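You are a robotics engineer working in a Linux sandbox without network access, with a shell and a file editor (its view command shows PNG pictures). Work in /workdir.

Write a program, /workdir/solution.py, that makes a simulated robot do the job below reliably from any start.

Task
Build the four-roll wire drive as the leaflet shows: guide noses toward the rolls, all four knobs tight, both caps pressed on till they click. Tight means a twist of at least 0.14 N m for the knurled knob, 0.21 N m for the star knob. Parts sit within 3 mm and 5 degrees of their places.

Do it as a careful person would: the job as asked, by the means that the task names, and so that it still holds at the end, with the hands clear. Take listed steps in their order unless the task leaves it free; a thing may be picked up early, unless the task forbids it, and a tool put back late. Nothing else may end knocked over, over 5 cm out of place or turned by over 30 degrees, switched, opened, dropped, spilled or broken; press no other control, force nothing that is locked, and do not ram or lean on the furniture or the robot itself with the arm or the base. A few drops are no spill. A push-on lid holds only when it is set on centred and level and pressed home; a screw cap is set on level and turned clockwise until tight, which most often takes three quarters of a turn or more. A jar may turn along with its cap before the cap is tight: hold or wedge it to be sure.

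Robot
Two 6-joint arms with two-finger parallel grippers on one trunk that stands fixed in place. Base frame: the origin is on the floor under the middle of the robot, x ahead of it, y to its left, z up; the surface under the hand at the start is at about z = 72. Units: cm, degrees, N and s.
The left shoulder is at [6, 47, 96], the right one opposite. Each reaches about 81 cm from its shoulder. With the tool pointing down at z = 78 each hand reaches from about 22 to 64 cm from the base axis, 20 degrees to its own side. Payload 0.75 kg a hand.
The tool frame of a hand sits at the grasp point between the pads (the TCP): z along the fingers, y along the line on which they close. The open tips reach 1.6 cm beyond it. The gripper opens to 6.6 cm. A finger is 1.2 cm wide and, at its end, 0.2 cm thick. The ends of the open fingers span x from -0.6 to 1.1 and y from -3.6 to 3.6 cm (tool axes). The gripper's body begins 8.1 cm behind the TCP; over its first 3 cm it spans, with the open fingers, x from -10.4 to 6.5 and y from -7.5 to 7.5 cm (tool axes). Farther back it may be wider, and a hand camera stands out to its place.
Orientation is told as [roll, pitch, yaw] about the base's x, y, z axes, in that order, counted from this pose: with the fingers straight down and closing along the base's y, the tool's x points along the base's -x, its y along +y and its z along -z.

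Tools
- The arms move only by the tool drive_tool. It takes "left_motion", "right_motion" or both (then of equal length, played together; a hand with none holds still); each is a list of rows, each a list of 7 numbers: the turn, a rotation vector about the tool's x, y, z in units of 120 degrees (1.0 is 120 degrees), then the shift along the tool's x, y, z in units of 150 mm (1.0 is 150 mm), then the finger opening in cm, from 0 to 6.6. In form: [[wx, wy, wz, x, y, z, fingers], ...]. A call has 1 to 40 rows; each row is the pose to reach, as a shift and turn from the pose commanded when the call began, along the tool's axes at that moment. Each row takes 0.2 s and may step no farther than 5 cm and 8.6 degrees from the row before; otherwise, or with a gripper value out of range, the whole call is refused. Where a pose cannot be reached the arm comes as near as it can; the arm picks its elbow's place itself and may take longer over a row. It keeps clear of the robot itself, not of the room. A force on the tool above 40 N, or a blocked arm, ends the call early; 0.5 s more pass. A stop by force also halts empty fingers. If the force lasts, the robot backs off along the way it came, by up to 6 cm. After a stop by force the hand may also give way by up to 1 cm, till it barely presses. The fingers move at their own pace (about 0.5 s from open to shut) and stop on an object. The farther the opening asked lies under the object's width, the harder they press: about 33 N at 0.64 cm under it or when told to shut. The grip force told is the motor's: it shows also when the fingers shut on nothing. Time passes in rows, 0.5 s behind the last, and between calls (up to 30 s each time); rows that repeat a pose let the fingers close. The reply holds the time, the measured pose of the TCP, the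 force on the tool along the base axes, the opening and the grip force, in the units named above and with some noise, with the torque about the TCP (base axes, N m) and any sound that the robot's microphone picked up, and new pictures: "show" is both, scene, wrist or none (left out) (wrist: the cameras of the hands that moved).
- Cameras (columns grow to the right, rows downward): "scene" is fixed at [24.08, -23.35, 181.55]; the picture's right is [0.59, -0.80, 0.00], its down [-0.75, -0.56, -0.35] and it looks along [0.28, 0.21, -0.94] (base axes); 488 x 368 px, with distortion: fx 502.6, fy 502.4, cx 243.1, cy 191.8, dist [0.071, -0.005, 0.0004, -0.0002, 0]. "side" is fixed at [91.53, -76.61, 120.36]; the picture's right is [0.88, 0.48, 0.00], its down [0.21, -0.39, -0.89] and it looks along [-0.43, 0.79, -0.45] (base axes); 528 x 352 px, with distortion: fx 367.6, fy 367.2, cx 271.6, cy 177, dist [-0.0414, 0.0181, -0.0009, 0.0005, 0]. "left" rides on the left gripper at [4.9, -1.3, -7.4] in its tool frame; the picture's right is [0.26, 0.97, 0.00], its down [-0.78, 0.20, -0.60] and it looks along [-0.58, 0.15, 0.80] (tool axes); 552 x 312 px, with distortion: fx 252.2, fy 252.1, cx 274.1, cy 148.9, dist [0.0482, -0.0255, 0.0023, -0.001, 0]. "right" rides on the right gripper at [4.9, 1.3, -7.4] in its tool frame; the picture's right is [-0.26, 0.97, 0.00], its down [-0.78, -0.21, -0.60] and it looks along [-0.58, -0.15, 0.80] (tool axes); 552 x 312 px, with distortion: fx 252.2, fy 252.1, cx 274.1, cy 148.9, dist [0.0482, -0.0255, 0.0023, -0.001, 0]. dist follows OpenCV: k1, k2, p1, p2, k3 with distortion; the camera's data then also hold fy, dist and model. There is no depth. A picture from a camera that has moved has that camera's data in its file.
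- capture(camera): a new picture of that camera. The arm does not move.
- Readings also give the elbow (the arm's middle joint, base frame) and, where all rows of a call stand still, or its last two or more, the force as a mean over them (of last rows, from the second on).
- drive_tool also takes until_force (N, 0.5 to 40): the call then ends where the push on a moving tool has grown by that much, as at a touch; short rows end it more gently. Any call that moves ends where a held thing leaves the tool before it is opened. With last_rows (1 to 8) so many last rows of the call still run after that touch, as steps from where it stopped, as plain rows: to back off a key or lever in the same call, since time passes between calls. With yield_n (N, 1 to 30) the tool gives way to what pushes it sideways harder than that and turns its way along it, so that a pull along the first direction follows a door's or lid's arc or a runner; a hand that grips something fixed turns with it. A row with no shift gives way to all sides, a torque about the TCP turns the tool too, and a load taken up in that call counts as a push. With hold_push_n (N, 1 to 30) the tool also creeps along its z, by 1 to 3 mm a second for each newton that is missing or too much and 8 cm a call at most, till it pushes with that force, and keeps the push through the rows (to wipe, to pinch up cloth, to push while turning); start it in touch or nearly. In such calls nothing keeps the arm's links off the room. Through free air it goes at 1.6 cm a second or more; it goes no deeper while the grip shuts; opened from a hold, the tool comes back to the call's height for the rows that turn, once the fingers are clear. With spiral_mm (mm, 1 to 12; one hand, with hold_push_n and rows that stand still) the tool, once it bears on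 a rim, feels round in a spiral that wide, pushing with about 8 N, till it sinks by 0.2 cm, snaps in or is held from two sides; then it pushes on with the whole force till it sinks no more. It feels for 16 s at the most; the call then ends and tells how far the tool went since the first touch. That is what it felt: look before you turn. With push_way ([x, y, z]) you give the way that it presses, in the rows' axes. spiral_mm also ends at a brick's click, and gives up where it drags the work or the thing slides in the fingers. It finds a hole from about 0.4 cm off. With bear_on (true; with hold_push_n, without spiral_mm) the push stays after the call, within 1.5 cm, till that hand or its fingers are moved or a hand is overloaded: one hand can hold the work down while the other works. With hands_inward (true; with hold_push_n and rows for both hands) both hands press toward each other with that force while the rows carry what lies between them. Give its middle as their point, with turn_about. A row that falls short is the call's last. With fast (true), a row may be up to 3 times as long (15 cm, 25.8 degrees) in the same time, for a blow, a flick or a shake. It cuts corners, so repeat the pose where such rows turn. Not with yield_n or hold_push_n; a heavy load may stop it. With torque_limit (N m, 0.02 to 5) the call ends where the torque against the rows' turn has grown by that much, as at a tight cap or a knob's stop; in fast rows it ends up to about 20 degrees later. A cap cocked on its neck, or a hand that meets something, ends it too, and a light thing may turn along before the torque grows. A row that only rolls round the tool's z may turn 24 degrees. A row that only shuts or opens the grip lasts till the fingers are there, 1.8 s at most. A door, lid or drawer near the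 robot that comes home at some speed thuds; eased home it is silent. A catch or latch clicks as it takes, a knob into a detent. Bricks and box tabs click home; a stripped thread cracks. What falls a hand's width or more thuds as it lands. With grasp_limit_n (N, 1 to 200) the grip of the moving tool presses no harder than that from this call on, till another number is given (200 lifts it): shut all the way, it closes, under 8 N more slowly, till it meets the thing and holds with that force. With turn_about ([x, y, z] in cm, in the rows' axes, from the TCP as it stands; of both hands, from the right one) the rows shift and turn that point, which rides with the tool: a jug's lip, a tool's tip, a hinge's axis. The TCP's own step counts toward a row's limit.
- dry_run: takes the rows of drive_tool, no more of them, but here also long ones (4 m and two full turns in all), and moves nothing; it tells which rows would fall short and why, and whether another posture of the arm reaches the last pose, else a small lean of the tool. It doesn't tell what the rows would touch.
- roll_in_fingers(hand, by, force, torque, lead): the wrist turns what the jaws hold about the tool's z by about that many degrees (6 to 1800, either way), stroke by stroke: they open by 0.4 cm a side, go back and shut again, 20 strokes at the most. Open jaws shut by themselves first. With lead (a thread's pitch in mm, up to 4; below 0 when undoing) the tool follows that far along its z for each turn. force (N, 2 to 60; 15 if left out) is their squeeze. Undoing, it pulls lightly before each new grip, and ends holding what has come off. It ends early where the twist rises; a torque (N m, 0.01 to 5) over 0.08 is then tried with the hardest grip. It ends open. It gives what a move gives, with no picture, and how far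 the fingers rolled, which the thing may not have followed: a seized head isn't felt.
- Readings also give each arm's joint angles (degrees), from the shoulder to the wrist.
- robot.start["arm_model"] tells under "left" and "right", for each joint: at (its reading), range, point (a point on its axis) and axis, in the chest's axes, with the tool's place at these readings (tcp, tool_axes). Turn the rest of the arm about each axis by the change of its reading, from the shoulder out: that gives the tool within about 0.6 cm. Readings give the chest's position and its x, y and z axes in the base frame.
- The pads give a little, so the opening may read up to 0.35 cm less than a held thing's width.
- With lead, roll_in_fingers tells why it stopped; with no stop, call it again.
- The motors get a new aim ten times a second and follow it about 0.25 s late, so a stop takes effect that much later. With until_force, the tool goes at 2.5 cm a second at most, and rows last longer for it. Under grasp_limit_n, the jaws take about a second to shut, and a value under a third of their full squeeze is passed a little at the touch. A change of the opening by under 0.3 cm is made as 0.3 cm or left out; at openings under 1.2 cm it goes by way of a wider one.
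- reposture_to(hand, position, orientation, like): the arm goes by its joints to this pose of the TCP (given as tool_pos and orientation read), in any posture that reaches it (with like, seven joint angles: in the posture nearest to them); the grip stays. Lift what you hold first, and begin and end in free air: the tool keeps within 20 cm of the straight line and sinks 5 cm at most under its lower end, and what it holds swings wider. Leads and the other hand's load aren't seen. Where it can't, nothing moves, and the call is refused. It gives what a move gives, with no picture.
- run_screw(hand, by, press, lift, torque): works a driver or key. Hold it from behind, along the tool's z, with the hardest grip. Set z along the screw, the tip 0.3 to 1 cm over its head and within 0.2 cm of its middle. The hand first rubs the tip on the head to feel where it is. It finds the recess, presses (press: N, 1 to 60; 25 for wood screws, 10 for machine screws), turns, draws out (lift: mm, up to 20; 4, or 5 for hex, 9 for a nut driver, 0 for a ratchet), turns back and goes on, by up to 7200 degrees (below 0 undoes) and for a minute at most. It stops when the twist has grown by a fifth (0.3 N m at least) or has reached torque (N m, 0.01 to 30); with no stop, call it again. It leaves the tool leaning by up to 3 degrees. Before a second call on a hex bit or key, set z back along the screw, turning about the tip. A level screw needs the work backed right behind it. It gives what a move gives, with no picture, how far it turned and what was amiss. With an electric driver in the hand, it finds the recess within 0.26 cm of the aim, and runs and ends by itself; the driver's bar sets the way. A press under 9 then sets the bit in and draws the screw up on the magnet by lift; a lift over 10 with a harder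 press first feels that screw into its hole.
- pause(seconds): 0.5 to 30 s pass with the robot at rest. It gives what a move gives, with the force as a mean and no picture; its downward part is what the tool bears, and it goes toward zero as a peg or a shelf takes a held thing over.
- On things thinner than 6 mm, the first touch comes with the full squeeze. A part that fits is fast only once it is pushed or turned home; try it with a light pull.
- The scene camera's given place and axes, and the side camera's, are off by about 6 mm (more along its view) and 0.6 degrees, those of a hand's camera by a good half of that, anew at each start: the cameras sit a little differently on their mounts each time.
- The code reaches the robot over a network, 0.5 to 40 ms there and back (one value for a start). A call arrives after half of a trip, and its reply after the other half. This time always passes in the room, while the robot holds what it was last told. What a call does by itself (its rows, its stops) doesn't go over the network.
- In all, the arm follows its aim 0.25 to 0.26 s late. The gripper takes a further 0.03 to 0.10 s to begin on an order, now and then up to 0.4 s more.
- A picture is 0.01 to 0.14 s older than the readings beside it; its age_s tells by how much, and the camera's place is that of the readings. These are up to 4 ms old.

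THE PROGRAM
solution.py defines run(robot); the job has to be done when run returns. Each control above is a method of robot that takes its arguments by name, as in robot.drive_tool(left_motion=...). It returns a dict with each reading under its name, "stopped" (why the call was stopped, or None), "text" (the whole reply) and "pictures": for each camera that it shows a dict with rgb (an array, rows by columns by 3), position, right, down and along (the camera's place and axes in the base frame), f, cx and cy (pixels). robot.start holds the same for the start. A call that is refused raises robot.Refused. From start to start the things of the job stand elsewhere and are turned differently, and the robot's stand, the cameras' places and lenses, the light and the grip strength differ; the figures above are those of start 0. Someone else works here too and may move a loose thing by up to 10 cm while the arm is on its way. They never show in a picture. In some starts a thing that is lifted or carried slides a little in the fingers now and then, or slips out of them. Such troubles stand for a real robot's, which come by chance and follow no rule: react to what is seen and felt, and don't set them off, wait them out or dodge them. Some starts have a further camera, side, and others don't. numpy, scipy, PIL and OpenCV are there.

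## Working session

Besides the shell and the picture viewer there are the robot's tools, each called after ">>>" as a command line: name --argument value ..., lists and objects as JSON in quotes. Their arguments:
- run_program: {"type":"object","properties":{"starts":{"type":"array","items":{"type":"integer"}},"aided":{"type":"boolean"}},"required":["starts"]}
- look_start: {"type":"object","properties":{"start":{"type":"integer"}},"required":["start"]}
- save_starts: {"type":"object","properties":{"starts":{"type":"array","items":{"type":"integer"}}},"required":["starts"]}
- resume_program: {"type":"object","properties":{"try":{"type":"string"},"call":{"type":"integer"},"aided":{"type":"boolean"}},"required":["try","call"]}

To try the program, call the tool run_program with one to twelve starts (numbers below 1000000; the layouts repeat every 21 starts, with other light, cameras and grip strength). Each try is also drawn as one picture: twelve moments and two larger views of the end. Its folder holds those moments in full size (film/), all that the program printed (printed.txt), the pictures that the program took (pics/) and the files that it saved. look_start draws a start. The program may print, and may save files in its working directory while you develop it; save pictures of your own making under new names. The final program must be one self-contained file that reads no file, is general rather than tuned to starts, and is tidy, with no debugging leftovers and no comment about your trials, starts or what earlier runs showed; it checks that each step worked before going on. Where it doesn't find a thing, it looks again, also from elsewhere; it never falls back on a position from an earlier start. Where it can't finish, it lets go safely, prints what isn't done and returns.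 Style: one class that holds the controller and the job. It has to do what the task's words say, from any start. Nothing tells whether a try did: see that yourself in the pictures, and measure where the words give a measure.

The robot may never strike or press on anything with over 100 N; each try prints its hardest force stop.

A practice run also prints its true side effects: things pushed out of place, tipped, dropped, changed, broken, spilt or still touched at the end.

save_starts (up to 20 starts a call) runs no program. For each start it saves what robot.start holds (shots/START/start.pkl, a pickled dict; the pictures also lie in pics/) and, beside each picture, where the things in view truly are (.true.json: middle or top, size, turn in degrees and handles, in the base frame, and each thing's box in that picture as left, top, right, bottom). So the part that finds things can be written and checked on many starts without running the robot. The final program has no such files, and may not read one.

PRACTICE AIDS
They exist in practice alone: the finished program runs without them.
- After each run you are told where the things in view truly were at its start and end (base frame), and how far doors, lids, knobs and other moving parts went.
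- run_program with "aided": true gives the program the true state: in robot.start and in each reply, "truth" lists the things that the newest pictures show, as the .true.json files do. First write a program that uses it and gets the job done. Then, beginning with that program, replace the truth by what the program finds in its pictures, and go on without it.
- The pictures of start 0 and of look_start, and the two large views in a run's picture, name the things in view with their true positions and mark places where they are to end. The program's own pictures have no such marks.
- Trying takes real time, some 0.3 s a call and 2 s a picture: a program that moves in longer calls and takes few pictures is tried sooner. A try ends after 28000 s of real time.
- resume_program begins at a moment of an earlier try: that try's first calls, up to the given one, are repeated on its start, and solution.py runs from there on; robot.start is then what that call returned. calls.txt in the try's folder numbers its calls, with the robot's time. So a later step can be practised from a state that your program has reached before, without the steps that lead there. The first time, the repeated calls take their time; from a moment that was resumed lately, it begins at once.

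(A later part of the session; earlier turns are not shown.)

>>> run_program --starts '[0,2,3,7,8,9,10,11,12,15,21,22]' --aided true

```text
start 0: the program ran to its end; ended at 340 s after 99 calls; force stops 0; side effects: none; picture: runs/028_start0/film.png
truly, at the start (base frame, cm): motor pinion middle [39.8, 3.7, 72.5], turned -59.0 degrees; inlet wire guide middle [39.7, 26.4, 73.3], turned -64.0 degrees; middle wire guide middle [49.6, 26.6, 73.3], turned -71.0 degrees; outlet wire guide middle [58.3, 22.8, 73.3], turned -75.0 degrees; drive gear middle [54.9, 12.2, 72.5], turned -112.0 degrees; drive roll middle [45.6, 18.9, 72.6], turned -103.0 degrees; pressure arm middle [37.0, -8.6, 73.5], turned -90.0 degrees; pressure roll middle [37.9, -18.0, 72.6], turned -85.0 degrees; drive gear middle [63.5, 14.6, 72.5], turned -85.0 degrees; drive roll middle [69.0, 21.9, 72.6], turned -77.0 degrees; pressure arm middle [50.6, -20.1, 73.5], turned -81.0 degrees; pressure roll middle [56.1, -28.7, 72.6], turned -97.0 degrees; knurled knob middle [52.4, 22.1, 72.7], turned -87.0 degrees; star knob middle [62.7, -22.3, 73.0], turned -113.0 degrees; axle cap middle [51.3, -34.3, 72.7], turned -69.0 degrees; knurled knob middle [48.2, 38.4, 72.7], turned -73.0 degrees
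truly, at the end (base frame, cm): motor pinion middle [39.8, 3.7, 72.5], turned -59.0 degrees; inlet wire guide middle [51.4, 5.2, 73.0], turned -96.0 degrees; middle wire guide middle [49.6, 26.6, 73.3], turned -71.0 degrees; outlet wire guide middle [58.3, 22.8, 73.3], turned -75.0 degrees; drive gear middle [54.9, 12.2, 72.5], turned -112.0 degrees; drive roll middle [45.6, 18.9, 72.6], turned -103.0 degrees; pressure arm middle [37.0, -8.6, 73.5], turned -90.0 degrees; pressure roll middle [37.9, -18.0, 72.6], turned -85.0 degrees; drive gear middle [63.5, 14.6, 72.5], turned -85.0 degrees; drive roll middle [69.0, 21.9, 72.6], turned -77.0 degrees; pressure arm middle [50.6, -20.1, 73.5], turned -81.0 degrees; pressure roll middle [56.1, -28.7, 72.6], turned -97.0 degrees; knurled knob middle [52.4, 22.1, 72.7], turned -87.0 degrees; star knob middle [62.7, -22.3, 73.0], turned -113.0 degrees; axle cap middle [51.3, -34.3, 72.7], turned -69.0 degrees; knurled knob middle [48.2, 38.4, 72.7], turned -73.0 degrees
== mark 99 end t 340.1

start 2: the program ran to its end; ended at 661 s after 206 calls; force stops 0; side effects: none; picture: runs/028_start2/film.png
truly, at the start (base frame, cm): motor pinion middle [35.9, 5.4, 72.5], turned -99.0 degrees; inlet wire guide middle [55.7, 19.1, 73.3], turned -59.0 degrees; middle wire guide middle [48.8, 26.0, 73.3], turned -110.0 degrees; outlet wire guide middle [51.5, 20.0, 73.3], turned -82.0 degrees; drive gear middle [55.2, 12.5, 72.5], turned -99.0 degrees; drive roll middle [35.7, 12.0, 72.6], turned -112.0 degrees; pressure arm middle [46.0, -19.8, 73.5], turned -60.0 degrees; pressure roll middle [39.9, -27.8, 72.6], turned -93.0 degrees; drive gear middle [64.2, 14.7, 72.5], turned -73.0 degrees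; drive roll middle [43.8, 9.5, 72.6], turned -61.0 degrees; pressure arm middle [62.2, -22.2, 73.5], turned -81.0 degrees; pressure roll middle [46.4, -29.8, 72.6], turned -67.0 degrees; knurled knob middle [61.7, 24.4, 72.7], turned -58.0 degrees; star knob middle [60.9, -27.7, 73.0], turned -89.0 degrees; axle cap middle [40.7, -36.4, 72.7], turned -105.0 degrees; knurled knob middle [68.5, 24.7, 72.7], turned -74.0 degrees
truly, at the end (base frame, cm): motor pinion middle [53.9, -6.8, 78.4], turned 118.0 degrees; inlet wire guide middle [59.2, 8.9, 72.7], turned 60.0 degrees; middle wire guide middle [48.1, -3.0, 78.8], turned -68.0 degrees; outlet wire guide middle [47.9, -6.8, 78.8], turned -101.0 degrees; drive gear middle [54.7, 5.9, 72.9], turned 145.0 degrees; drive roll middle [47.2, 3.9, 78.1], turned -123.0 degrees; pressure arm middle [46.0, -19.8, 73.5], turned -60.0 degrees; pressure roll middle [39.9, -27.8, 72.6], turned -93.0 degrees; drive gear middle [57.1, -1.3, 78.0], turned -118.0 degrees; drive roll middle [43.8, 9.5, 72.6], turned -61.0 degrees; pressure arm middle [62.2, -22.2, 73.5], turned -81.0 degrees; pressure roll middle [46.4, -29.8, 72.6], turned -67.0 degrees; knurled knob middle [61.7, 24.4, 72.7], turned -58.0 degrees; star knob middle [60.9, -27.7, 73.0], turned -89.0 degrees; axle cap middle [40.7, -36.4, 72.7], turned -105.0 degrees; knurled knob middle [68.5, 24.7, 72.7], turned -74.0 degrees
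== mark 206 end t 660.9

start 3: the program ran to its end; ended at 1388 s after 509 calls; force stops 0; side effects: none; picture: runs/028_start3/film.png
truly, at the start (base frame, cm): motor pinion middle [33.6, 13.1, 72.5], turned -66.0 degrees; inlet wire guide middle [49.9, 37.9, 73.3], turned -117.0 degrees; middle wire guide middle [42.7, 24.8, 73.3], turned -73.0 degrees; outlet wire guide middle [72.9, 36.4, 73.3], turned -86.0 degrees; drive gear middle [51.5, 19.4, 72.5], turned -76.0 degrees; drive roll middle [37.4, 23.6, 72.6], turned -124.0 degrees; pressure arm middle [49.4, -10.5, 73.5], turned -99.0 degrees; pressure roll middle [38.6, -8.6, 72.6], turned -89.0 degrees; drive gear middle [59.7, 20.1, 72.5], turned -68.0 degrees; drive roll middle [51.6, 29.0, 72.6], turned -82.0 degrees; pressure arm middle [60.6, -11.2, 73.5], turned -81.0 degrees; pressure roll middle [55.2, -19.1, 72.6], turned -105.0 degrees; knurled knob middle [65.1, 33.2, 72.7], turned -121.0 degrees; star knob middle [64.2, -18.9, 73.0], turned -79.0 degrees; axle cap middle [62.8, -24.4, 72.7], turned -103.0 degrees; knurled knob middle [46.4, 45.1, 72.7], turned -95.0 degrees
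truly, at the end (base frame, cm): motor pinion middle [50.3, 5.5, 78.0], turned -30.0 degrees; inlet wire guide middle [54.0, 12.9, 78.8], turned -90.0 degrees; middle wire guide middle [54.1, 5.5, 78.8], turned -90.0 degrees; outlet wire guide middle [54.0, -1.8, 78.8], turned -90.0 degrees; drive gear middle [52.0, 9.1, 78.0], turned -85.0 degrees; drive roll middle [52.0, 2.0, 79.1], turned -54.0 degrees; pressure arm middle [59.1, 5.7, 78.6], turned -95.0 degrees; pressure roll middle [55.1, 7.8, 80.5], turned -17.0 degrees; drive gear middle [52.0, 1.9, 78.0], turned -109.0 degrees; drive roll middle [51.9, 9.1, 79.1], turned -70.0 degrees; pressure arm middle [40.1, 10.5, 73.5], turned -74.0 degrees; pressure roll middle [50.8, -1.6, 79.2], turned -38.0 degrees; knurled knob middle [52.0, 1.9, 81.1], turned 166.0 degrees; star knob middle [47.3, -9.1, 73.0], turned -72.0 degrees; axle cap middle [55.2, 0.8, 78.4], turned -37.0 degrees; knurled knob middle [52.0, 9.1, 81.1], turned 169.0 degrees
knurled knob: it is not seen between the fingers
knurled knob: it is not where it was seen
== mark 509 end t 1387.7

start 7: the program ran to its end; ended at 1559 s after 570 calls; force stops 0; side effects: wd idler0 on the floor; picture: runs/028_start7/film.png
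truly, at the start (base frame, cm): motor pinion middle [48.0, 14.2, 72.5], turned -55.0 degrees; inlet wire guide middle [41.6, 24.5, 73.3], turned -65.0 degrees; middle wire guide middle [62.6, 31.1, 73.3], turned -67.0 degrees; outlet wire guide middle [68.8, 31.4, 73.3], turned -116.0 degrees; drive gear middle [55.2, 9.7, 72.5], turned -91.0 degrees; drive roll middle [41.1, 17.4, 72.6], turned -102.0 degrees; pressure arm middle [39.0, -7.8, 73.5], turned -88.0 degrees; pressure roll middle [37.2, -26.2, 72.6], turned -102.0 degrees; drive gear middle [62.6, 14.4, 72.5], turned -89.0 degrees; drive roll middle [55.8, 22.5, 72.6], turned -91.0 degrees; pressure arm middle [56.2, -19.5, 73.5], turned -98.0 degrees; pressure roll middle [50.6, -29.7, 72.6], turned -69.0 degrees; knurled knob middle [64.2, 22.1, 72.7], turned -81.0 degrees; star knob middle [63.0, -24.7, 73.0], turned -81.0 degrees; axle cap middle [57.6, -28.5, 72.7], turned -83.0 degrees; knurled knob middle [54.1, 34.6, 72.7], turned -81.0 degrees
truly, at the end (base frame, cm): motor pinion middle [50.2, -4.5, 78.0], turned -90.0 degrees; inlet wire guide middle [54.0, 2.9, 78.8], turned -91.0 degrees; middle wire guide middle [54.0, -5.1, 79.1], turned 90.0 degrees; outlet wire guide middle [53.9, -11.9, 78.8], turned -90.0 degrees; drive gear middle [51.9, -8.1, 78.0], turned -63.0 degrees; drive roll middle [52.0, -8.1, 79.1], turned 132.0 degrees; pressure arm middle [59.5, -8.1, 79.0], turned -90.0 degrees; pressure roll middle [-71.6, -105.0, 2.0], turned -140.0 degrees; drive gear middle [52.0, -0.9, 78.0], turned -174.0 degrees; drive roll middle [51.9, -0.9, 79.1], turned 132.0 degrees; pressure arm middle [59.5, -0.9, 79.0], turned -90.0 degrees; pressure roll middle [55.4, -11.1, 79.5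], turned -16.0 degrees; knurled knob middle [52.0, -0.9, 81.1], turned -140.0 degrees; star knob middle [54.7, -2.4, 80.0], turned -136.0 degrees; axle cap middle [58.3, -8.2, 79.2], turned -107.0 degrees; knurled knob middle [52.0, -8.1, 81.1], turned 101.0 degrees
== mark 570 end t 1559.2

start 8: the program ran to its end; ended at 1236 s after 393 calls; force stops 0; side effects: none; picture: runs/028_start8/film.png
truly, at the start (base frame, cm): motor pinion middle [36.7, 10.7, 72.5], turned -79.0 degrees; inlet wire guide middle [60.7, 31.3, 73.3], turned -85.0 degrees; middle wire guide middle [65.4, 16.5, 73.3], turned -63.0 degrees; outlet wire guide middle [65.6, 30.4, 73.3], turned -86.0 degrees; drive gear middle [42.7, 4.9, 72.5], turned -87.0 degrees; drive roll middle [37.0, 17.8, 72.6], turned -112.0 degrees; pressure arm middle [36.9, -7.7, 73.5], turned -106.0 degrees; pressure roll middle [47.1, -26.7, 72.6], turned -106.0 degrees; drive gear middle [56.7, 10.2, 72.5], turned -106.0 degrees; drive roll middle [45.5, 17.6, 72.6], turned -63.0 degrees; pressure arm middle [60.5, -23.3, 73.5], turned -93.0 degrees; pressure roll middle [54.8, -29.9, 72.6], turned -92.0 degrees; knurled knob middle [55.3, 16.5, 72.7], turned -53.0 degrees; star knob middle [62.9, -28.9, 73.0], turned -84.0 degrees; axle cap middle [61.6, -34.6, 72.7], turned -104.0 degrees; knurled knob middle [71.4, 28.8, 72.7], turned -52.0 degrees
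truly, at the end (base frame, cm): motor pinion middle [50.2, -4.5, 78.0], turned -150.0 degrees; inlet wire guide middle [54.0, 2.9, 78.8], turned -90.0 degrees; middle wire guide middle [54.0, -4.5, 78.8], turned 91.0 degrees; outlet wire guide middle [54.0, -11.8, 78.8], turned -90.0 degrees; drive gear middle [51.9, -0.9, 78.0], turned -50.0 degrees; drive roll middle [47.8, 3.6, 78.1], turned -35.0 degrees; pressure arm middle [58.9, -6.8, 79.0], turned -70.0 degrees; pressure roll middle [47.1, -26.7, 72.6], turned -106.0 degrees; drive gear middle [52.0, -8.1, 78.0], turned -86.0 degrees; drive roll middle [57.0, 1.9, 78.1], turned 158.0 degrees; pressure arm middle [61.6, -10.9, 79.0], turned -94.0 degrees; pressure roll middle [54.8, -29.9, 72.6], turned -92.0 degrees; knurled knob middle [53.8, 8.6, 72.7], turned 10.0 degrees; star knob middle [30.5, -20.2, 73.0], turned 60.0 degrees; axle cap middle [61.6, -34.6, 72.7], turned -104.0 degrees; knurled knob middle [61.4, -2.8, 78.2], turned -33.0 degrees
== mark 393 end t 1236.2

start 9: the program ran to its end; ended at 346 s after 104 calls; force stops 0; side effects: none; picture: runs/028_start9/film.png
truly, at the start (base frame, cm): motor pinion middle [42.8, 8.3, 72.5], turned -58.0 degrees; inlet wire guide middle [48.5, 27.8, 73.3], turned -100.0 degrees; middle wire guide middle [58.8, 30.3, 73.3], turned -102.0 degrees; outlet wire guide middle [49.5, 33.1, 73.3], turned -55.0 degrees; drive gear middle [53.1, 12.0, 72.5], turned -89.0 degrees; drive roll middle [45.1, 18.7, 72.6], turned -69.0 degrees; pressure arm middle [45.2, -22.6, 73.5], turned -83.0 degrees; pressure roll middle [43.2, -14.7, 72.6], turned -103.0 degrees; drive gear middle [61.9, 13.6, 72.5], turned -123.0 degrees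; drive roll middle [51.9, 20.7, 72.6], turned -104.0 degrees; pressure arm middle [59.0, -19.6, 73.5], turned -97.0 degrees; pressure roll middle [51.1, -29.4, 72.6], turned -79.0 degrees; knurled knob middle [57.4, 22.6, 72.7], turned -71.0 degrees; star knob middle [66.4, -29.0, 73.0], turned -68.0 degrees; axle cap middle [44.8, -38.0, 72.7], turned -62.0 degrees; knurled knob middle [62.8, 27.1, 72.7], turned -73.0 degrees
truly, at the end (base frame, cm): motor pinion middle [42.8, 8.3, 72.5], turned -58.0 degrees; inlet wire guide middle [55.5, 9.6, 73.3], turned 80.0 degrees; middle wire guide middle [58.8, 30.3, 73.3], turned -102.0 degrees; outlet wire guide middle [49.5, 33.1, 73.3], turned -55.0 degrees; drive gear middle [53.1, 12.1, 72.5], turned -88.0 degrees; drive roll middle [45.1, 18.7, 72.6], turned -69.0 degrees; pressure arm middle [45.2, -22.6, 73.5], turned -83.0 degrees; pressure roll middle [43.2, -14.7, 72.6], turned -103.0 degrees; drive gear middle [61.9, 13.6, 72.5], turned -123.0 degrees; drive roll middle [51.9, 20.7, 72.6], turned -104.0 degrees; pressure arm middle [59.0, -19.6, 73.5], turned -97.0 degrees; pressure roll middle [51.1, -29.4, 72.6], turned -79.0 degrees; knurled knob middle [57.4, 22.6, 72.7], turned -71.0 degrees; star knob middle [66.4, -29.0, 73.0], turned -68.0 degrees; axle cap middle [44.8, -38.0, 72.7], turned -62.0 degrees; knurled knob middle [62.8, 27.1, 72.7], turned -73.0 degrees
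== mark 104 end t 345.9

start 10: the program ran to its end; ended at 577 s after 174 calls; force stops 0; side effects: none; picture: runs/028_start10/film.png
truly, at the start (base frame, cm): motor pinion middle [40.6, 8.1, 72.5], turned -126.0 degrees; inlet wire guide middle [52.9, 29.5, 73.3], turned -105.0 degrees; middle wire guide middle [59.0, 30.7, 73.3], turned -101.0 degrees; outlet wire guide middle [66.1, 29.8, 73.3], turned -105.0 degrees; drive gear middle [49.7, 12.4, 72.5], turned -93.0 degrees; drive roll middle [44.7, 19.5, 72.6], turned -75.0 degrees; pressure arm middle [49.8, -23.6, 73.5], turned -70.0 degrees; pressure roll middle [40.7, -29.0, 72.6], turned -121.0 degrees; drive gear middle [58.1, 13.0, 72.5], turned -92.0 degrees; drive roll middle [55.9, 22.1, 72.6], turned -70.0 degrees; pressure arm middle [61.5, -18.5, 73.5], turned -90.0 degrees; pressure roll middle [42.3, -14.8, 72.6], turned -99.0 degrees; knurled knob middle [66.7, 21.3, 72.7], turned -108.0 degrees; star knob middle [61.4, -27.3, 73.0], turned -68.0 degrees; axle cap middle [46.1, -31.6, 72.7], turned -84.0 degrees; knurled knob middle [46.9, 29.7, 72.7], turned -118.0 degrees
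truly, at the end (base frame, cm): 
== mark 174 end t 577.1

start 11: the program ran to its end; ended at 861 s after 251 calls; force stops 0; side effects: none; picture: runs/028_start11/film.png
truly, at the start (base frame, cm): motor pinion middle [42.0, 12.3, 72.5], turned -91.0 degrees; inlet wire guide middle [39.6, 23.7, 73.3], turned -98.0 degrees; middle wire guide middle [48.3, 28.5, 73.3], turned -118.0 degrees; outlet wire guide middle [59.9, 27.5, 73.3], turned -88.0 degrees; drive gear middle [51.6, 10.1, 72.5], turned -90.0 degrees; drive roll middle [35.9, 15.8, 72.6], turned -94.0 degrees; pressure arm middle [39.8, -12.4, 73.5], turned -103.0 degrees; pressure roll middle [41.0, -27.0, 72.6], turned -90.0 degrees; drive gear middle [61.6, 14.3, 72.5], turned -90.0 degrees; drive roll middle [53.3, 21.3, 72.6], turned -100.0 degrees; pressure arm middle [61.4, -19.0, 73.5], turned -86.0 degrees; pressure roll middle [53.7, -25.9, 72.6], turned -89.0 degrees; knurled knob middle [62.6, 21.5, 72.7], turned -67.0 degrees; star knob middle [67.1, -24.5, 73.0], turned -71.0 degrees; axle cap middle [61.7, -33.3, 72.7], turned -70.0 degrees; knurled knob middle [61.9, 34.5, 72.7], turned -54.0 degrees
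truly, at the end (base frame, cm): motor pinion middle [36.4, 10.0, 72.5], turned -85.0 degrees; inlet wire guide middle [49.4, 3.3, 78.1], turned -112.0 degrees; middle wire guide middle [52.8, -6.4, 78.6], turned 157.0 degrees; outlet wire guide middle [38.9, 1.8, 72.6], turned 160.0 degrees; drive gear middle [54.1, -2.9, 78.5], turned -71.0 degrees; drive roll middle [60.5, 8.9, 72.8], turned -173.0 degrees; pressure arm middle [39.8, -12.4, 73.5], turned -103.0 degrees; pressure roll middle [41.0, -27.0, 72.6], turned -90.0 degrees; drive gear middle [57.6, 1.1, 78.0], turned -161.0 degrees; drive roll middle [53.4, 1.3, 78.5], turned -45.0 degrees; pressure arm middle [61.4, -19.0, 73.5], turned -86.0 degrees; pressure roll middle [53.7, -25.9, 72.6], turned -89.0 degrees; knurled knob middle [56.8, 4.7, 78.2], turned -66.0 degrees; star knob middle [67.1, -24.5, 73.0], turned -71.0 degrees; axle cap middle [61.7, -33.3, 72.7], turned -70.0 degrees; knurled knob middle [61.9, 34.5, 72.7], turned -54.0 degrees
== mark 251 end t 860.8

start 12: the program ran to its end; ended at 760 s after 240 calls; force stops 0; side effects: none; picture: runs/028_start12/film.png
truly, at the start (base frame, cm): motor pinion middle [43.7, 4.9, 72.5], turned -63.0 degrees; inlet wire guide middle [62.0, 21.8, 73.3], turned -76.0 degrees; middle wire guide middle [52.3, 32.0, 73.3], turned -99.0 degrees; outlet wire guide middle [68.3, 22.5, 73.3], turned -59.0 degrees; drive gear middle [51.1, 11.3, 72.5], turned -95.0 degrees; drive roll middle [37.3, 15.1, 72.6], turned -113.0 degrees; pressure arm middle [62.5, -17.1, 73.5], turned -89.0 degrees; pressure roll middle [48.7, -29.0, 72.6], turned -66.0 degrees; drive gear middle [64.0, 14.8, 72.5], turned -64.0 degrees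; drive roll middle [48.3, 19.0, 72.6], turned -96.0 degrees; pressure arm middle [58.8, -23.1, 73.5], turned -98.0 degrees; pressure roll middle [56.0, -29.5, 72.6], turned -86.0 degrees; knurled knob middle [54.9, 16.9, 72.7], turned -101.0 degrees; star knob middle [64.6, -28.4, 73.0], turned -89.0 degrees; axle cap middle [50.1, -22.5, 72.7], turned -108.0 degrees; knurled knob middle [63.6, 36.5, 72.7], turned -74.0 degrees
truly, at the end (base frame, cm): motor pinion middle [48.0, -0.8, 78.0], turned -80.0 degrees; inlet wire guide middle [54.0, 2.9, 78.8], turned -90.0 degrees; middle wire guide middle [54.0, -4.5, 78.8], turned -90.0 degrees; outlet wire guide middle [52.2, -11.9, 78.8], turned 106.0 degrees; drive gear middle [49.5, -5.0, 79.1], turned -135.0 degrees; drive roll middle [46.6, 3.7, 79.3], turned -96.0 degrees; pressure arm middle [62.5, -17.1, 73.5], turned -89.0 degrees; pressure roll middle [48.7, -29.0, 72.6], turned -66.0 degrees; drive gear middle [57.5, -4.4, 78.0], turned 89.0 degrees; drive roll middle [48.0, 4.2, 78.1], turned 29.0 degrees; pressure arm middle [58.8, -23.1, 73.5], turned -98.0 degrees; pressure roll middle [56.0, -29.5, 72.6], turned -86.0 degrees; knurled knob middle [54.9, 16.9, 72.7], turned -101.0 degrees; star knob middle [64.6, -28.4, 73.0], turned -89.0 degrees; axle cap middle [50.1, -22.5, 72.7], turned -108.0 degrees; knurled knob middle [51.6, 4.4, 78.2], turned -144.0 degrees
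== mark 240 end t 759.5

start 15: the program ran to its end; ended at 1235 s after 394 calls; force stops 0; side effects: wd roll1 on the floor; wd nut1 on the floor; picture: runs/028_start15/film.png
truly, at the start (base frame, cm): motor pinion middle [42.8, 14.2, 72.5], turned -55.0 degrees; inlet wire guide middle [41.6, 33.7, 73.3], turned -96.0 degrees; middle wire guide middle [49.1, 32.8, 73.3], turned -80.0 degrees; outlet wire guide middle [54.6, 42.5, 73.3], turned -95.0 degrees; drive gear middle [54.0, 19.2, 72.5], turned -79.0 degrees; drive roll middle [41.8, 26.4, 72.6], turned -68.0 degrees; pressure arm middle [48.9, -9.5, 73.5], turned -64.0 degrees; pressure roll middle [39.6, -17.5, 72.6], turned -93.0 degrees; drive gear middle [61.8, 20.1, 72.5], turned -101.0 degrees; drive roll middle [55.0, 31.1, 72.6], turned -104.0 degrees; pressure arm middle [67.8, -11.6, 73.5], turned -85.0 degrees; pressure roll middle [51.0, -19.8, 72.6], turned -92.0 degrees; knurled knob middle [62.5, 31.9, 72.7], turned -93.0 degrees; star knob middle [65.5, -18.4, 73.0], turned -76.0 degrees; axle cap middle [44.4, -22.6, 72.7], turned -70.0 degrees; knurled knob middle [49.1, 48.1, 72.7], turned -116.0 degrees
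truly, at the end (base frame, cm): motor pinion middle [50.2, 5.5, 78.0], turned -30.0 degrees; inlet wire guide middle [54.0, 12.8, 78.8], turned -90.0 degrees; middle wire guide middle [54.0, 5.5, 78.8], turned -90.0 degrees; outlet wire guide middle [54.0, -1.8, 78.8], turned -90.0 degrees; drive gear middle [57.2, 9.1, 79.7], turned -163.0 degrees; drive roll middle [38.3, 18.1, 72.6], turned -68.0 degrees; pressure arm middle [48.9, -9.5, 73.5], turned -64.0 degrees; pressure roll middle [39.6, -17.5, 72.6], turned -93.0 degrees; drive gear middle [59.4, 12.9, 78.0], turned -116.0 degrees; drive roll middle [-59.6, 40.6, 2.0], turned 174.0 degrees; pressure arm middle [67.8, -11.6, 73.5], turned -85.0 degrees; pressure roll middle [51.0, -19.8, 72.6], turned -92.0 degrees; knurled knob middle [10.1, 16.9, 5.3], turned -27.0 degrees; star knob middle [65.5, -18.4, 73.0], turned -76.0 degrees; axle cap middle [44.4, -22.6, 72.7], turned -70.0 degrees; knurled knob middle [1.5, 29.3, 1.3], turned 58.0 degrees
== mark 394 end t 1235.2

start 21: the program ran to its end; ended at 1235 s after 358 calls; force stops 0; side effects: none; picture: runs/028_start21/film.png
truly, at the start (base frame, cm): motor pinion middle [39.8, 3.7, 72.5], turned -59.0 degrees; inlet wire guide middle [39.7, 26.4, 73.3], turned -64.0 degrees; middle wire guide middle [49.6, 26.7, 73.3], turned -71.0 degrees; outlet wire guide middle [58.3, 22.8, 73.3], turned -75.0 degrees; drive gear middle [54.9, 12.2, 72.5], turned -112.0 degrees; drive roll middle [45.6, 18.9, 72.6], turned -103.0 degrees; pressure arm middle [37.0, -8.6, 73.5], turned -90.0 degrees; pressure roll middle [37.9, -17.9, 72.6], turned -85.0 degrees; drive gear middle [63.4, 14.7, 72.5], turned -85.0 degrees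; drive roll middle [69.0, 21.9, 72.6], turned -77.0 degrees; pressure arm middle [50.6, -20.1, 73.5], turned -81.0 degrees; pressure roll middle [56.1, -28.7, 72.6], turned -97.0 degrees; knurled knob middle [52.4, 22.2, 72.7], turned -87.0 degrees; star knob middle [62.7, -22.3, 73.0], turned -113.0 degrees; axle cap middle [51.3, -34.3, 72.7], turned -69.0 degrees; knurled knob middle [48.2, 38.4, 72.7], turned -72.0 degrees
truly, at the end (base frame, cm): motor pinion middle [49.1, -3.3, 78.8], turned -27.0 degrees; inlet wire guide middle [31.6, -0.2, 73.3], turned -31.0 degrees; middle wire guide middle [51.0, -0.3, 78.6], turned 54.0 degrees; outlet wire guide middle [45.0, -6.0, 72.9], turned -58.0 degrees; drive gear middle [49.6, 2.2, 78.0], turned -62.0 degrees; drive roll middle [52.3, 3.3, 79.0], turned -31.0 degrees; pressure arm middle [36.5, -8.5, 73.5], turned -91.0 degrees; pressure roll middle [37.9, -18.0, 72.6], turned -85.0 degrees; drive gear middle [56.8, -0.8, 78.0], turned -76.0 degrees; drive roll middle [57.5, -2.1, 79.1], turned -114.0 degrees; pressure arm middle [50.6, -20.1, 73.5], turned -81.0 degrees; pressure roll middle [56.1, -28.7, 72.6], turned -97.0 degrees; knurled knob middle [52.4, 22.2, 72.7], turned -87.0 degrees; star knob middle [62.7, -22.3, 73.0], turned -113.0 degrees; axle cap middle [51.3, -34.3, 72.7], turned -69.0 degrees; knurled knob middle [48.2, 38.4, 72.7], turned -72.0 degrees
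== mark 358 end t 1235.3

start 22: the program ran to its end; ended at 1088 s after 383 calls; force stops 0; side effects: wd nut0 on the floor; picture: runs/028_start22/film.png
truly, at the start (base frame, cm): motor pinion middle [41.4, 8.5, 72.5], turned -122.0 degrees; inlet wire guide middle [47.3, 25.6, 73.3], turned -117.0 degrees; middle wire guide middle [60.6, 30.2, 73.3], turned -117.0 degrees; outlet wire guide middle [66.7, 23.1, 73.3], turned -84.0 degrees; drive gear middle [49.9, 10.0, 72.5], turned -122.0 degrees; drive roll middle [43.2, 18.1, 72.6], turned -63.0 degrees; pressure arm middle [47.0, -19.7, 73.5], turned -68.0 degrees; pressure roll middle [35.5, -19.2, 72.6], turned -80.0 degrees; drive gear middle [62.7, 13.2, 72.5], turned -70.0 degrees; drive roll middle [54.3, 19.3, 72.6], turned -70.0 degrees; pressure arm middle [64.7, -21.9, 73.5], turned -74.0 degrees; pressure roll middle [44.2, -29.6, 72.6], turned -91.0 degrees; knurled knob middle [62.6, 21.3, 72.7], turned -111.0 degrees; star knob middle [55.2, -23.8, 73.0], turned -91.0 degrees; axle cap middle [58.3, -38.9, 72.7], turned -80.0 degrees; knurled knob middle [46.9, 32.0, 72.7], turned -106.0 degrees
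truly, at the end (base frame, cm): motor pinion middle [50.2, -4.5, 78.0], turned -150.0 degrees; inlet wire guide middle [54.0, 2.8, 78.8], turned -90.0 degrees; middle wire guide middle [54.0, -4.5, 78.8], turned 90.0 degrees; outlet wire guide middle [54.0, -11.8, 78.8], turned -90.0 degrees; drive gear middle [52.0, -8.1, 78.0], turned -104.0 degrees; drive roll middle [52.0, -0.9, 79.1], turned 3.0 degrees; pressure arm middle [47.0, -19.7, 73.5], turned -68.0 degrees; pressure roll middle [35.5, -19.2, 72.6], turned -80.0 degrees; drive gear middle [52.0, -0.9, 78.0], turned -102.0 degrees; drive roll middle [52.0, -8.1, 79.1], turned -87.0 degrees; pressure arm middle [64.7, -21.9, 73.5], turned -74.0 degrees; pressure roll middle [44.2, -29.6, 72.6], turned -91.0 degrees; knurled knob middle [-160.7, -121.5, 0.7], turned 132.0 degrees; star knob middle [55.2, -23.8, 73.0], turned -91.0 degrees; axle cap middle [58.3, -38.9, 72.7], turned -80.0 degrees; knurled knob middle [17.9, 11.2, 5.3], turned -107.0 degrees
== mark 383 end t 1087.9
```

```bash
cd /workdir && ls && ls runs | tail -8 && wc -l src/*.py && cat mk.py && cat full.py
```

```text
base.py
chk.py
crop.py
dev.py
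ed1.py
ed2.py
ed3.py
ed4.py
ed5.py
ed6.py
exp.py
exp2.py
exp3.py
exp30.py
exp31.py
exp32.py
exp33.py
exp4.py
full.py
kin.py
lib0.py
lint.py
mk.py
mont.py
old
pics
pm.py
pp.py
runs
seg.sh
shots
solution.py
src
start0
t10.py
t11.py
t12.py
t13.py
t14.py
t15.py
t16.py
t17.py
t18.py
t19.py
t2.py
t20.py
t21.py
t22.py
t23.py
t24.py
t25.py
t26.py
t3.py
t30.py
t31.py
t32.py
t33.py
t34.py
t35.py
t36.py
t37.py
t38.py
t40.py
t41.py
t42.py
t43.py
t44.py
t45.py
t46.py
t47.py
t48.py
t49.py
t5.py
t50.py
t51.py
t52.py
t53.py
t6.py
t60.py
t61.py
t62.py
t63.py
t64.py
t65.py
t66.py
t67.py
t68.py
t69.py
t7.py
t70.py
t71.py
t72.py
t73.py
t74.py
t75.py
t76.py
t77.py
t78.py
t79.py
t8.py
t80.py
t81.py
t82.py
t83.py
t84.py
t85.py
t86.py
t87.py
t9.py
tmp
view.py
vis.py
vw.py
028_start15
028_start2
028_start21
028_start22
028_start3
028_start7
028_start8
028_start9
   143 src/a_geom.py
   200 src/b_vis.py
   318 src/c_shape.py
   173 src/d_spot.py
   358 src/e_core.py
   184 src/f_plan.py
   595 src/g_job.py
    48 src/x_dev.py
  2019 total
import sys,glob,pickle,base64,zlib
# mk.py experiment.py [run call]
s=''.join(open(f).read() for f in sorted(glob.glob('src/[a-x]_*.py')))+'\n'+open(sys.argv[1]).read()
if len(sys.argv)>2:
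    st=pickle.load(open(f'runs/{sys.argv[2]}/states.pkl','rb'));s+='\nSTATE=%r\n'%base64.b64encode(zlib.compress(st[int(sys.argv[3])])).decode()+'CALL0=%s\n'%sys.argv[-1]
open('solution.py','w').write(s);compile(s,'solution.py','exec')
```

```bash
cd /workdir && cat src/a_geom.py src/b_vis.py
```

```text
"""Builds the four-roll wire drive with two soft arms and their hand cameras."""
from collections import Counter
from types import SimpleNamespace

import cv2
import numpy as np
from scipy.optimize import least_squares
from scipy.spatial import ConvexHull
from scipy.spatial.distance import cdist
from scipy.spatial.transform import Rotation

DEG = np.pi / 180
UP = np.array([0, 0, 1.])
DOWN_AXES = np.diag([-1., 1, -1])
LINK_TO_TOOL = np.array([[0, 0, 1.], [0, 1, 0], [-1, 0, 0]])
TABLE = 72.


# ---------------------------------------------------------------- poses and arm kinematics

def about(axis, angle):
    """Rotation about the x, y or z axis (0, 1, 2)."""
    i, j = (axis + 1) % 3, (axis + 2) % 3
    R = np.eye(3)
    R[i, i] = R[j, j] = np.cos(angle)
    R[j, i] = np.sin(angle)
    R[i, j] = -R[j, i]
    return R


def pose(p=(0, 0, 0), R=None):
    T = np.eye(4)
    T[:3, 3] = p
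    if R is not None:
        T[:3, :3] = R
    return T


def flat(x, y, z, yaw=0.):
    return pose((x, y, z), about(2, yaw))


def inv(T):
    return pose(-T[:3, :3].T @ T[:3, 3], T[:3, :3].T)


def apply(T, X):
    return np.asarray(X, float) @ T[:3, :3].T + T[:3, 3]


def lifted(T, dz):
    return pose((0, 0, dz)) @ T


def step(d):
    """Pose of a six-vector: shift and rotation vector."""
    return pose(d[:3], Rotation.from_rotvec(d[3:]).as_matrix())


def gap(A, B):
    """Six-vector from pose A to pose B, in A's axes."""
    D = inv(A) @ B
    return np.r_[D[:3, 3], Rotation.from_matrix(D[:3, :3]).as_rotvec()]


def blend(A, B, t):
    return A @ step(gap(A, B) * t)


def yaw_of(T):
    return np.arctan2(T[1, 0] - T[0, 1], T[0, 0] + T[1, 1])


def wrap(angle, period=2 * np.pi):
    return (angle + period / 2) % period - period / 2


def hand_axes(heading, tilt):
    """Tool axes with the fingers closing level and leaning forward along the heading."""
    return about(2, heading) @ about(1, -tilt) @ DOWN_AXES


def heading_of(tool):
    return np.arctan2(-tool[0, 1], tool[1, 1])


def forward(arm, q, jacobian=False):
    """Tool pose for waist, shoulder, elbow, forearm roll, wrist pitch and tool roll."""
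    R, p, axes, points = np.eye(3), arm.shoulder, [], []
    for axis, angle, length in zip((2, 1, 1, 0, 1, 0), q, arm.links):
        axes.append(R[:, axis])
        points.append(p)
        R = R @ about(axis, angle)
        p = p + R[:, 0] * length
    T = pose(p, R @ LINK_TO_TOOL)
    if not jacobian:
        return T
    return T, np.vstack([np.cross(axes, p - np.array(points)).T, np.transpose(axes)])


def inverse(arm, T):
    """Elbow-up joint angles for a tool pose; out of reach, the elbow comes out straight."""
    _, upper, fore, _, _, hand = arm.links
    d = T[:3, 3] - hand * T[:3, 2] - arm.shoulder
    D = np.linalg.norm(d)
    waist = np.arctan2(d[1], d[0])
    elbow = np.arccos(np.clip((D * D - upper ** 2 - fore ** 2) / (2 * upper * fore), -1, 1))
    shoulder = -np.arcsin(d[2] / D) - np.arctan2(fore * np.sin(elbow), upper + fore * np.cos(elbow))
    M = (about(2, waist) @ about(1, shoulder + elbow)).T @ T[:3, :3] @ LINK_TO_TOOL.T
    return np.array([waist, shoulder, elbow, np.arctan2(M[1, 0], -M[2, 0]),
                     np.arccos(np.clip(M[0, 0], -1, 1)), np.arctan2(M[0, 1], M[0, 2])])


def tool_at(arm, q):
    """Where the tool truly is at the joint readings q."""
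    return pose(arm.shift) @ forward(arm, q + arm.offset)


def joints_for(arm, T):
    """Joint readings at which the tool truly is at the pose T."""
    return inverse(arm, pose(-arm.shift) @ T) - arm.offset


def reach_margin(q):
    """Degrees that the joints keep from their limits and from the wrist's singularity."""
    _, shoulder, elbow, roll, pitch, twist = q / DEG
    return min(-9.5 - shoulder, (elbow - 8) / 2, (pitch - 12) / 2, (120 - pitch) / 2, 150 - elbow,
               (150 - abs(roll)) / 4, (170 - abs(twist)) / 4)


def read_pose(reply, name):
    R = Rotation.from_euler('xyz', reply[name + '_orientation'], degrees=True).as_matrix()
    return pose(reply[name + '_tool_pos'], R @ DOWN_AXES)


def ease(n):
    t = np.arange(1, n + 1) / n
    return t * t * (3 - 2 * t)


def glide_in(n):
    """Even steps from 0 to 1, with the first and the last at half their length."""
    return np.minimum((np.arange(n) + .5) / (n - 1), 1)


# ---------------------------------------------------------------- pictures and edge fitting
# An edge model is an array of rows: a point, the edge's direction, and the way to its darker side.

def make_view(picture, T=None):
    if T is None:
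        u, _, v = np.linalg.svd(np.transpose([picture['right'], picture['down'], picture['along']]))
        T = pose(picture['position'], u @ v)
    rgb = np.asarray(picture['rgb'], np.float32)
    return SimpleNamespace(
        T=T, rgb=rgb, light=cv2.GaussianBlur((rgb / 255) ** 2.2, (0, 0), .6), size=np.array(rgb.shape[1::-1]),
        focal=np.array([picture['f'], picture.get('fy', picture['f'])]),
        centre=np.array([picture['cx'], picture['cy']]),
        dist=np.array(picture.get('dist', [0] * 5), float), blockers=[], free=np.ones(rgb.shape[:2], bool))


def project(view, X):
    Y = (np.asarray(X, float) - view.T[:3, 3]) @ view.T[:3, :3]
    z = np.maximum(Y[..., 2], .05)
    x, y, k = Y[..., 0] / z, Y[..., 1] / z, view.dist
    r = np.minimum(x * x + y * y, 2.2)
    d = 1 + r * (k[0] + r * (k[1] + r * k[4]))
    return np.stack([x * d + 2 * k[2] * x * y + k[3] * (r + 2 * x * x),
                     y * d + 2 * k[3] * x * y + k[2] * (r + 2 * y * y)], -1) * view.focal + view.centre


def rays(view, pixels):
    K = np.array([[view.focal[0], 0, view.centre[0]], [0, view.focal[1], view.centre[1]], [0, 0, 1]])
    n = cv2.undistortPoints(np.array(pixels, float).reshape(-1, 1, 2), K, view.dist).reshape(-1, 2)
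    d = np.c_[n, np.ones(len(n))] @ view.T[:3, :3].T
    return d / np.linalg.norm(d, axis=1)[:, None]


def sample(image, pixels, how=cv2.INTER_CUBIC):
    m = pixels.astype(np.float32)
    return cv2.remap(image, m[..., 0], m[..., 1], how, borderMode=cv2.BORDER_REPLICATE)


def in_frame(view, X, margin=3):
    u = project(view, X)
    ahead = (X - view.T[:3, 3]) @ view.T[:3, 2] > 1
    return ahead & (u > margin).all(-1) & (u < view.size - 1 - margin).all(-1)


def hidden(X, eye, solids):
    """Which points lie behind one of the convex solids (rows of outward planes) as seen from the eye."""
    out = np.zeros(len(X), bool)
    for S in solids:
        a, b = (eye - X) @ S[:, :3].T, -S[:, 3] - X @ S[:, :3].T
        t = b / np.where(np.abs(a) < 1e-9, 1e-9, a)
        out |= np.maximum(np.where(a < 0, t, -1).max(1), 0) < np.minimum(np.where(a >= 0, t, 2).min(1), 1)
    return out


def circle(r, n=16, x=0., y=0., start=0.):
    a = start + np.arange(n) * 2 * np.pi / n
    return np.c_[x + r * np.cos(a), y + r * np.sin(a)]


def rectangle(a, b, x=0., y=0.):
    return np.array([[x - a, y - b], [x + a, y - b], [x + a, y + b], [x - a, y + b]])


def prism(outline, z0, z1, shrink=.03):
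    e = np.roll(outline, -1, 0) - outline
    n = np.c_[e[:, 1], -e[:, 0]] / np.linalg.norm(e, axis=1)[:, None]
    sides = np.c_[n, np.zeros(len(n)), shrink - (n * outline).sum(1)]
    return np.vstack([sides, [0, 0, 1, shrink - z1], [0, 0, -1, z0 + shrink]])


def line(a, b, n, dark=(0, 0, 0)):
    a, b = np.array(a, float), np.array(b, float)
    t = (.1 + .8 * (np.arange(n) + .5) / n)[:, None]
    return np.c_[a + (b - a) * t, np.tile(np.r_[(b - a) / np.linalg.norm(b - a), dark], (n, 1))]


def arc(r, z, n, middle=0., half=np.pi, x=0., y=0., out=0, up=0):
    a = middle + half * (2 * (np.arange(n) + .5) / n - 1)
    c, s, o = np.cos(a), np.sin(a), np.ones(n)
    return np.c_[x + r * c, y + r * s, z * o, -s, c, 0 * o, out * c, out * s, up * o]


def flanks(r, z0, z1, n, eye, x=0., y=0., out=0):
    """The two outlines of an upright cylinder."""
    a = np.arctan2(eye[1] - y, eye[0] - x)
    h = np.arccos(min(1, r / np.hypot(eye[0] - x, eye[1] - y)))
    ways = [np.array([np.cos(b), np.sin(b), 0]) for b in (a - h, a + h)]
    return np.vstack([line((x, y, z0) + r * w, (x, y, z1) + r * w, n, out * w) for w in ways])


def visible_edges(view, model, T):
    """Model edges that the view can see, in the model's frame."""
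    eye = apply(inv(T), view.T[:3, 3])
    E, solids = model(eye)
    X = apply(T, E[:, :3])
    return E[in_frame(view, X) & ~hidden(E[:, :3], eye, solids) & ~hidden(X, view.T[:3, 3], view.blockers)]


def edge_pixels(view, E, T):
    u = project(view, apply(T, E[:, :3]))
    t = project(view, apply(T, E[:, :3] + .01 * E[:, 3:6])) - u
    t /= np.linalg.norm(t, axis=1)[:, None] + 1e-12
    return u, t, np.c_[t[:, 1], -t[:, 0]]


def match_edges(view, E, T, reach):
    """For each model edge: the nearest picture edge across it, the normal, and whether there is one."""
    u, t, n = edge_pixels(view, E, T)
    s = np.arange(-reach - 1, reach + 1.01, .5)
    P = sum(sample(view.light, u[:, None] + n[:, None] * s[:, None] + t[:, None] * k) for k in (-1, 0, 1)) / 3
    d, s = P[:, 2:] - P[:, :-2], s[1:-1]
    g = np.linalg.norm(d, axis=2)
    contrast = (g / (np.linalg.norm(P[:, 1:-1], axis=2) + .04))[:, 1:-1]
    darker = ((project(view, apply(T, E[:, :3] + .01 * E[:, 6:9])) - u) * n).sum(1)
    peak = (g[:, 1:-1] >= g[:, 2:]) & (g[:, 1:-1] > g[:, :-2]) & (contrast > .026)
    peak &= d[:, 1:-1].sum(2) * np.sign(darker)[:, None] <= 0
    score = np.where(peak, np.sqrt(contrast) * np.exp(-.5 * (s[1:-1] / (.6 * reach)) ** 2), 0)
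    i, k, found = score.argmax(1) + 1, np.arange(len(u)), score.max(1) > 0
    a, b, c = g[k, i - 1], g[k, i], g[k, i + 1]
    offset = s[i] + .25 * (a - c) / np.minimum(a - 2 * b + c, -1e-9)
    return u + n * (offset * found)[:, None], n, found


def fit_pose(views, model, T, sigma, reaches=(4, 3, 2), prior=None):
    """Pose that puts a model's edges on those of the pictures. The prior's spread is given along the model's axes,
    or as a matrix whose columns are its independent errors."""
    prior, weight = T if prior is None else prior, np.linalg.inv(np.diag(sigma) if np.ndim(sigma) == 1 else sigma)
    nudges = [step(k * 1e-4) for k in np.eye(6)]
    fit = SimpleNamespace(T=T, share=0., count=0, rows=np.zeros((1, 7)))
    for reach in reaches:
        matches = [(v, E, *match_edges(v, E, T, reach))
                   for v in views for E in [visible_edges(v, model, T)] if len(E)]
        if not matches:
            return fit
        found = np.hstack([m[4] for m in matches])
        blur = np.hstack([14 / ((apply(T, E[:, :3]) - v.T[:3, 3]) @ v.T[:3, 2]) for v, E, *_ in matches]).clip(1)
        for _ in range(3):
            across = [np.hstack([((project(v, apply(M, E[:, :3])) - u) * n).sum(1) for v, E, u, n, _ in matches])
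                      for M in [T] + [T @ N for N in nudges]]
            e, J = -across[0], (np.array(across[1:]) - across[0]).T / 1e-4
            w = np.sqrt(found / (1 + (e / blur / (.25 * reach)) ** 2)) / (.5 * blur)
            A = np.vstack([J * w[:, None], weight])
            d = np.linalg.lstsq(A, np.r_[e * w, weight @ gap(T, prior)], rcond=None)[0]
            T, e = T @ step(d), e - J @ d
    good = np.split(found & (np.abs(e) < .9 * blur), np.cumsum([len(m[1]) for m in matches])[:-1])
    return SimpleNamespace(T=T, share=min((g.sum() + 1) / (len(g) + 2) for g in good), count=len(e),
                           rows=np.c_[J, e] * w[:, None])


def edge_field(view):
    """Edge directions of a picture as doubled angles, weighted by a saturating strength."""
    if not hasattr(view, 'field'):
        image = cv2.GaussianBlur(view.rgb, (0, 0), 1.)
        scale = 8 * (np.linalg.norm(image, axis=2, keepdims=True) + 40)
        gx, gy = cv2.Sobel(image, cv2.CV_32F, 1, 0) / scale, cv2.Sobel(image, cv2.CV_32F, 0, 1) / scale
        xx, xy, yy = (gx * gx).sum(2), (gx * gy).sum(2), (gy * gy).sum(2)
        m = np.sqrt(xx + yy) + 1e-6
        view.field = np.dstack([xx - yy, 2 * xy]) * (view.free / (m + .02) / m)[..., None].astype(np.float32)
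    return view.field


def best_shift(view, E, T, reach):
    """Picture shift that lays most model edges on picture edges, and its score."""
    u, _, n = edge_pixels(view, E, T)
    field = np.pad(edge_field(view), ((reach, reach), (reach, reach), (0, 0)))
    w = 2 * reach + 1
    score = np.zeros((w, w), np.float32)
    for (x, y), (nx, ny) in zip(np.round(u).astype(int), n):
        score += field[y:y + w, x:x + w] @ np.float32([nx * nx - ny * ny, 2 * nx * ny])
    row, column = np.unravel_index(score.argmax(), score.shape)
    return np.array([column, row]) - reach, score.max() / (len(u) + 10)


def search_pose(view, model, guesses, reach):
    """The guessed poses, each swung about the camera onto the picture's edges, best first."""
    eye, ranked = view.T[:3, 3], []
    for T in guesses:
        E = visible_edges(view, model, T)
        if len(E) >= 10:
            shift, score = best_shift(view, E, T, reach)
            u = project(view, apply(T, E[:, :3])).mean(0)
            swing = step(np.r_[eye, np.cross(*rays(view, [u, u + shift]))]) @ pose(-eye)
            ranked.append((score, swing @ T))
    return [T for _, T in sorted(ranked, key=lambda entry: -entry[0])]


def best_fit(fits):
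    return max(fits, key=lambda fit: fit.share, default=SimpleNamespace(T=np.eye(4), share=0., count=0))


def condense(fit, errors):
    """A fit as seven-column rows [A | b] with cost |A d - b|, loosened by the model's own errors (columns)."""
    rows = np.linalg.qr(fit.rows, mode='r')[:6]
    A = rows[:, :6] @ errors
    return np.linalg.solve(np.linalg.cholesky(np.eye(len(rows)) + A @ A.T), rows)


def spread(shift, turn):
    return np.r_[np.broadcast_to(shift, 3), np.broadcast_to(turn, 3) * DEG]
```

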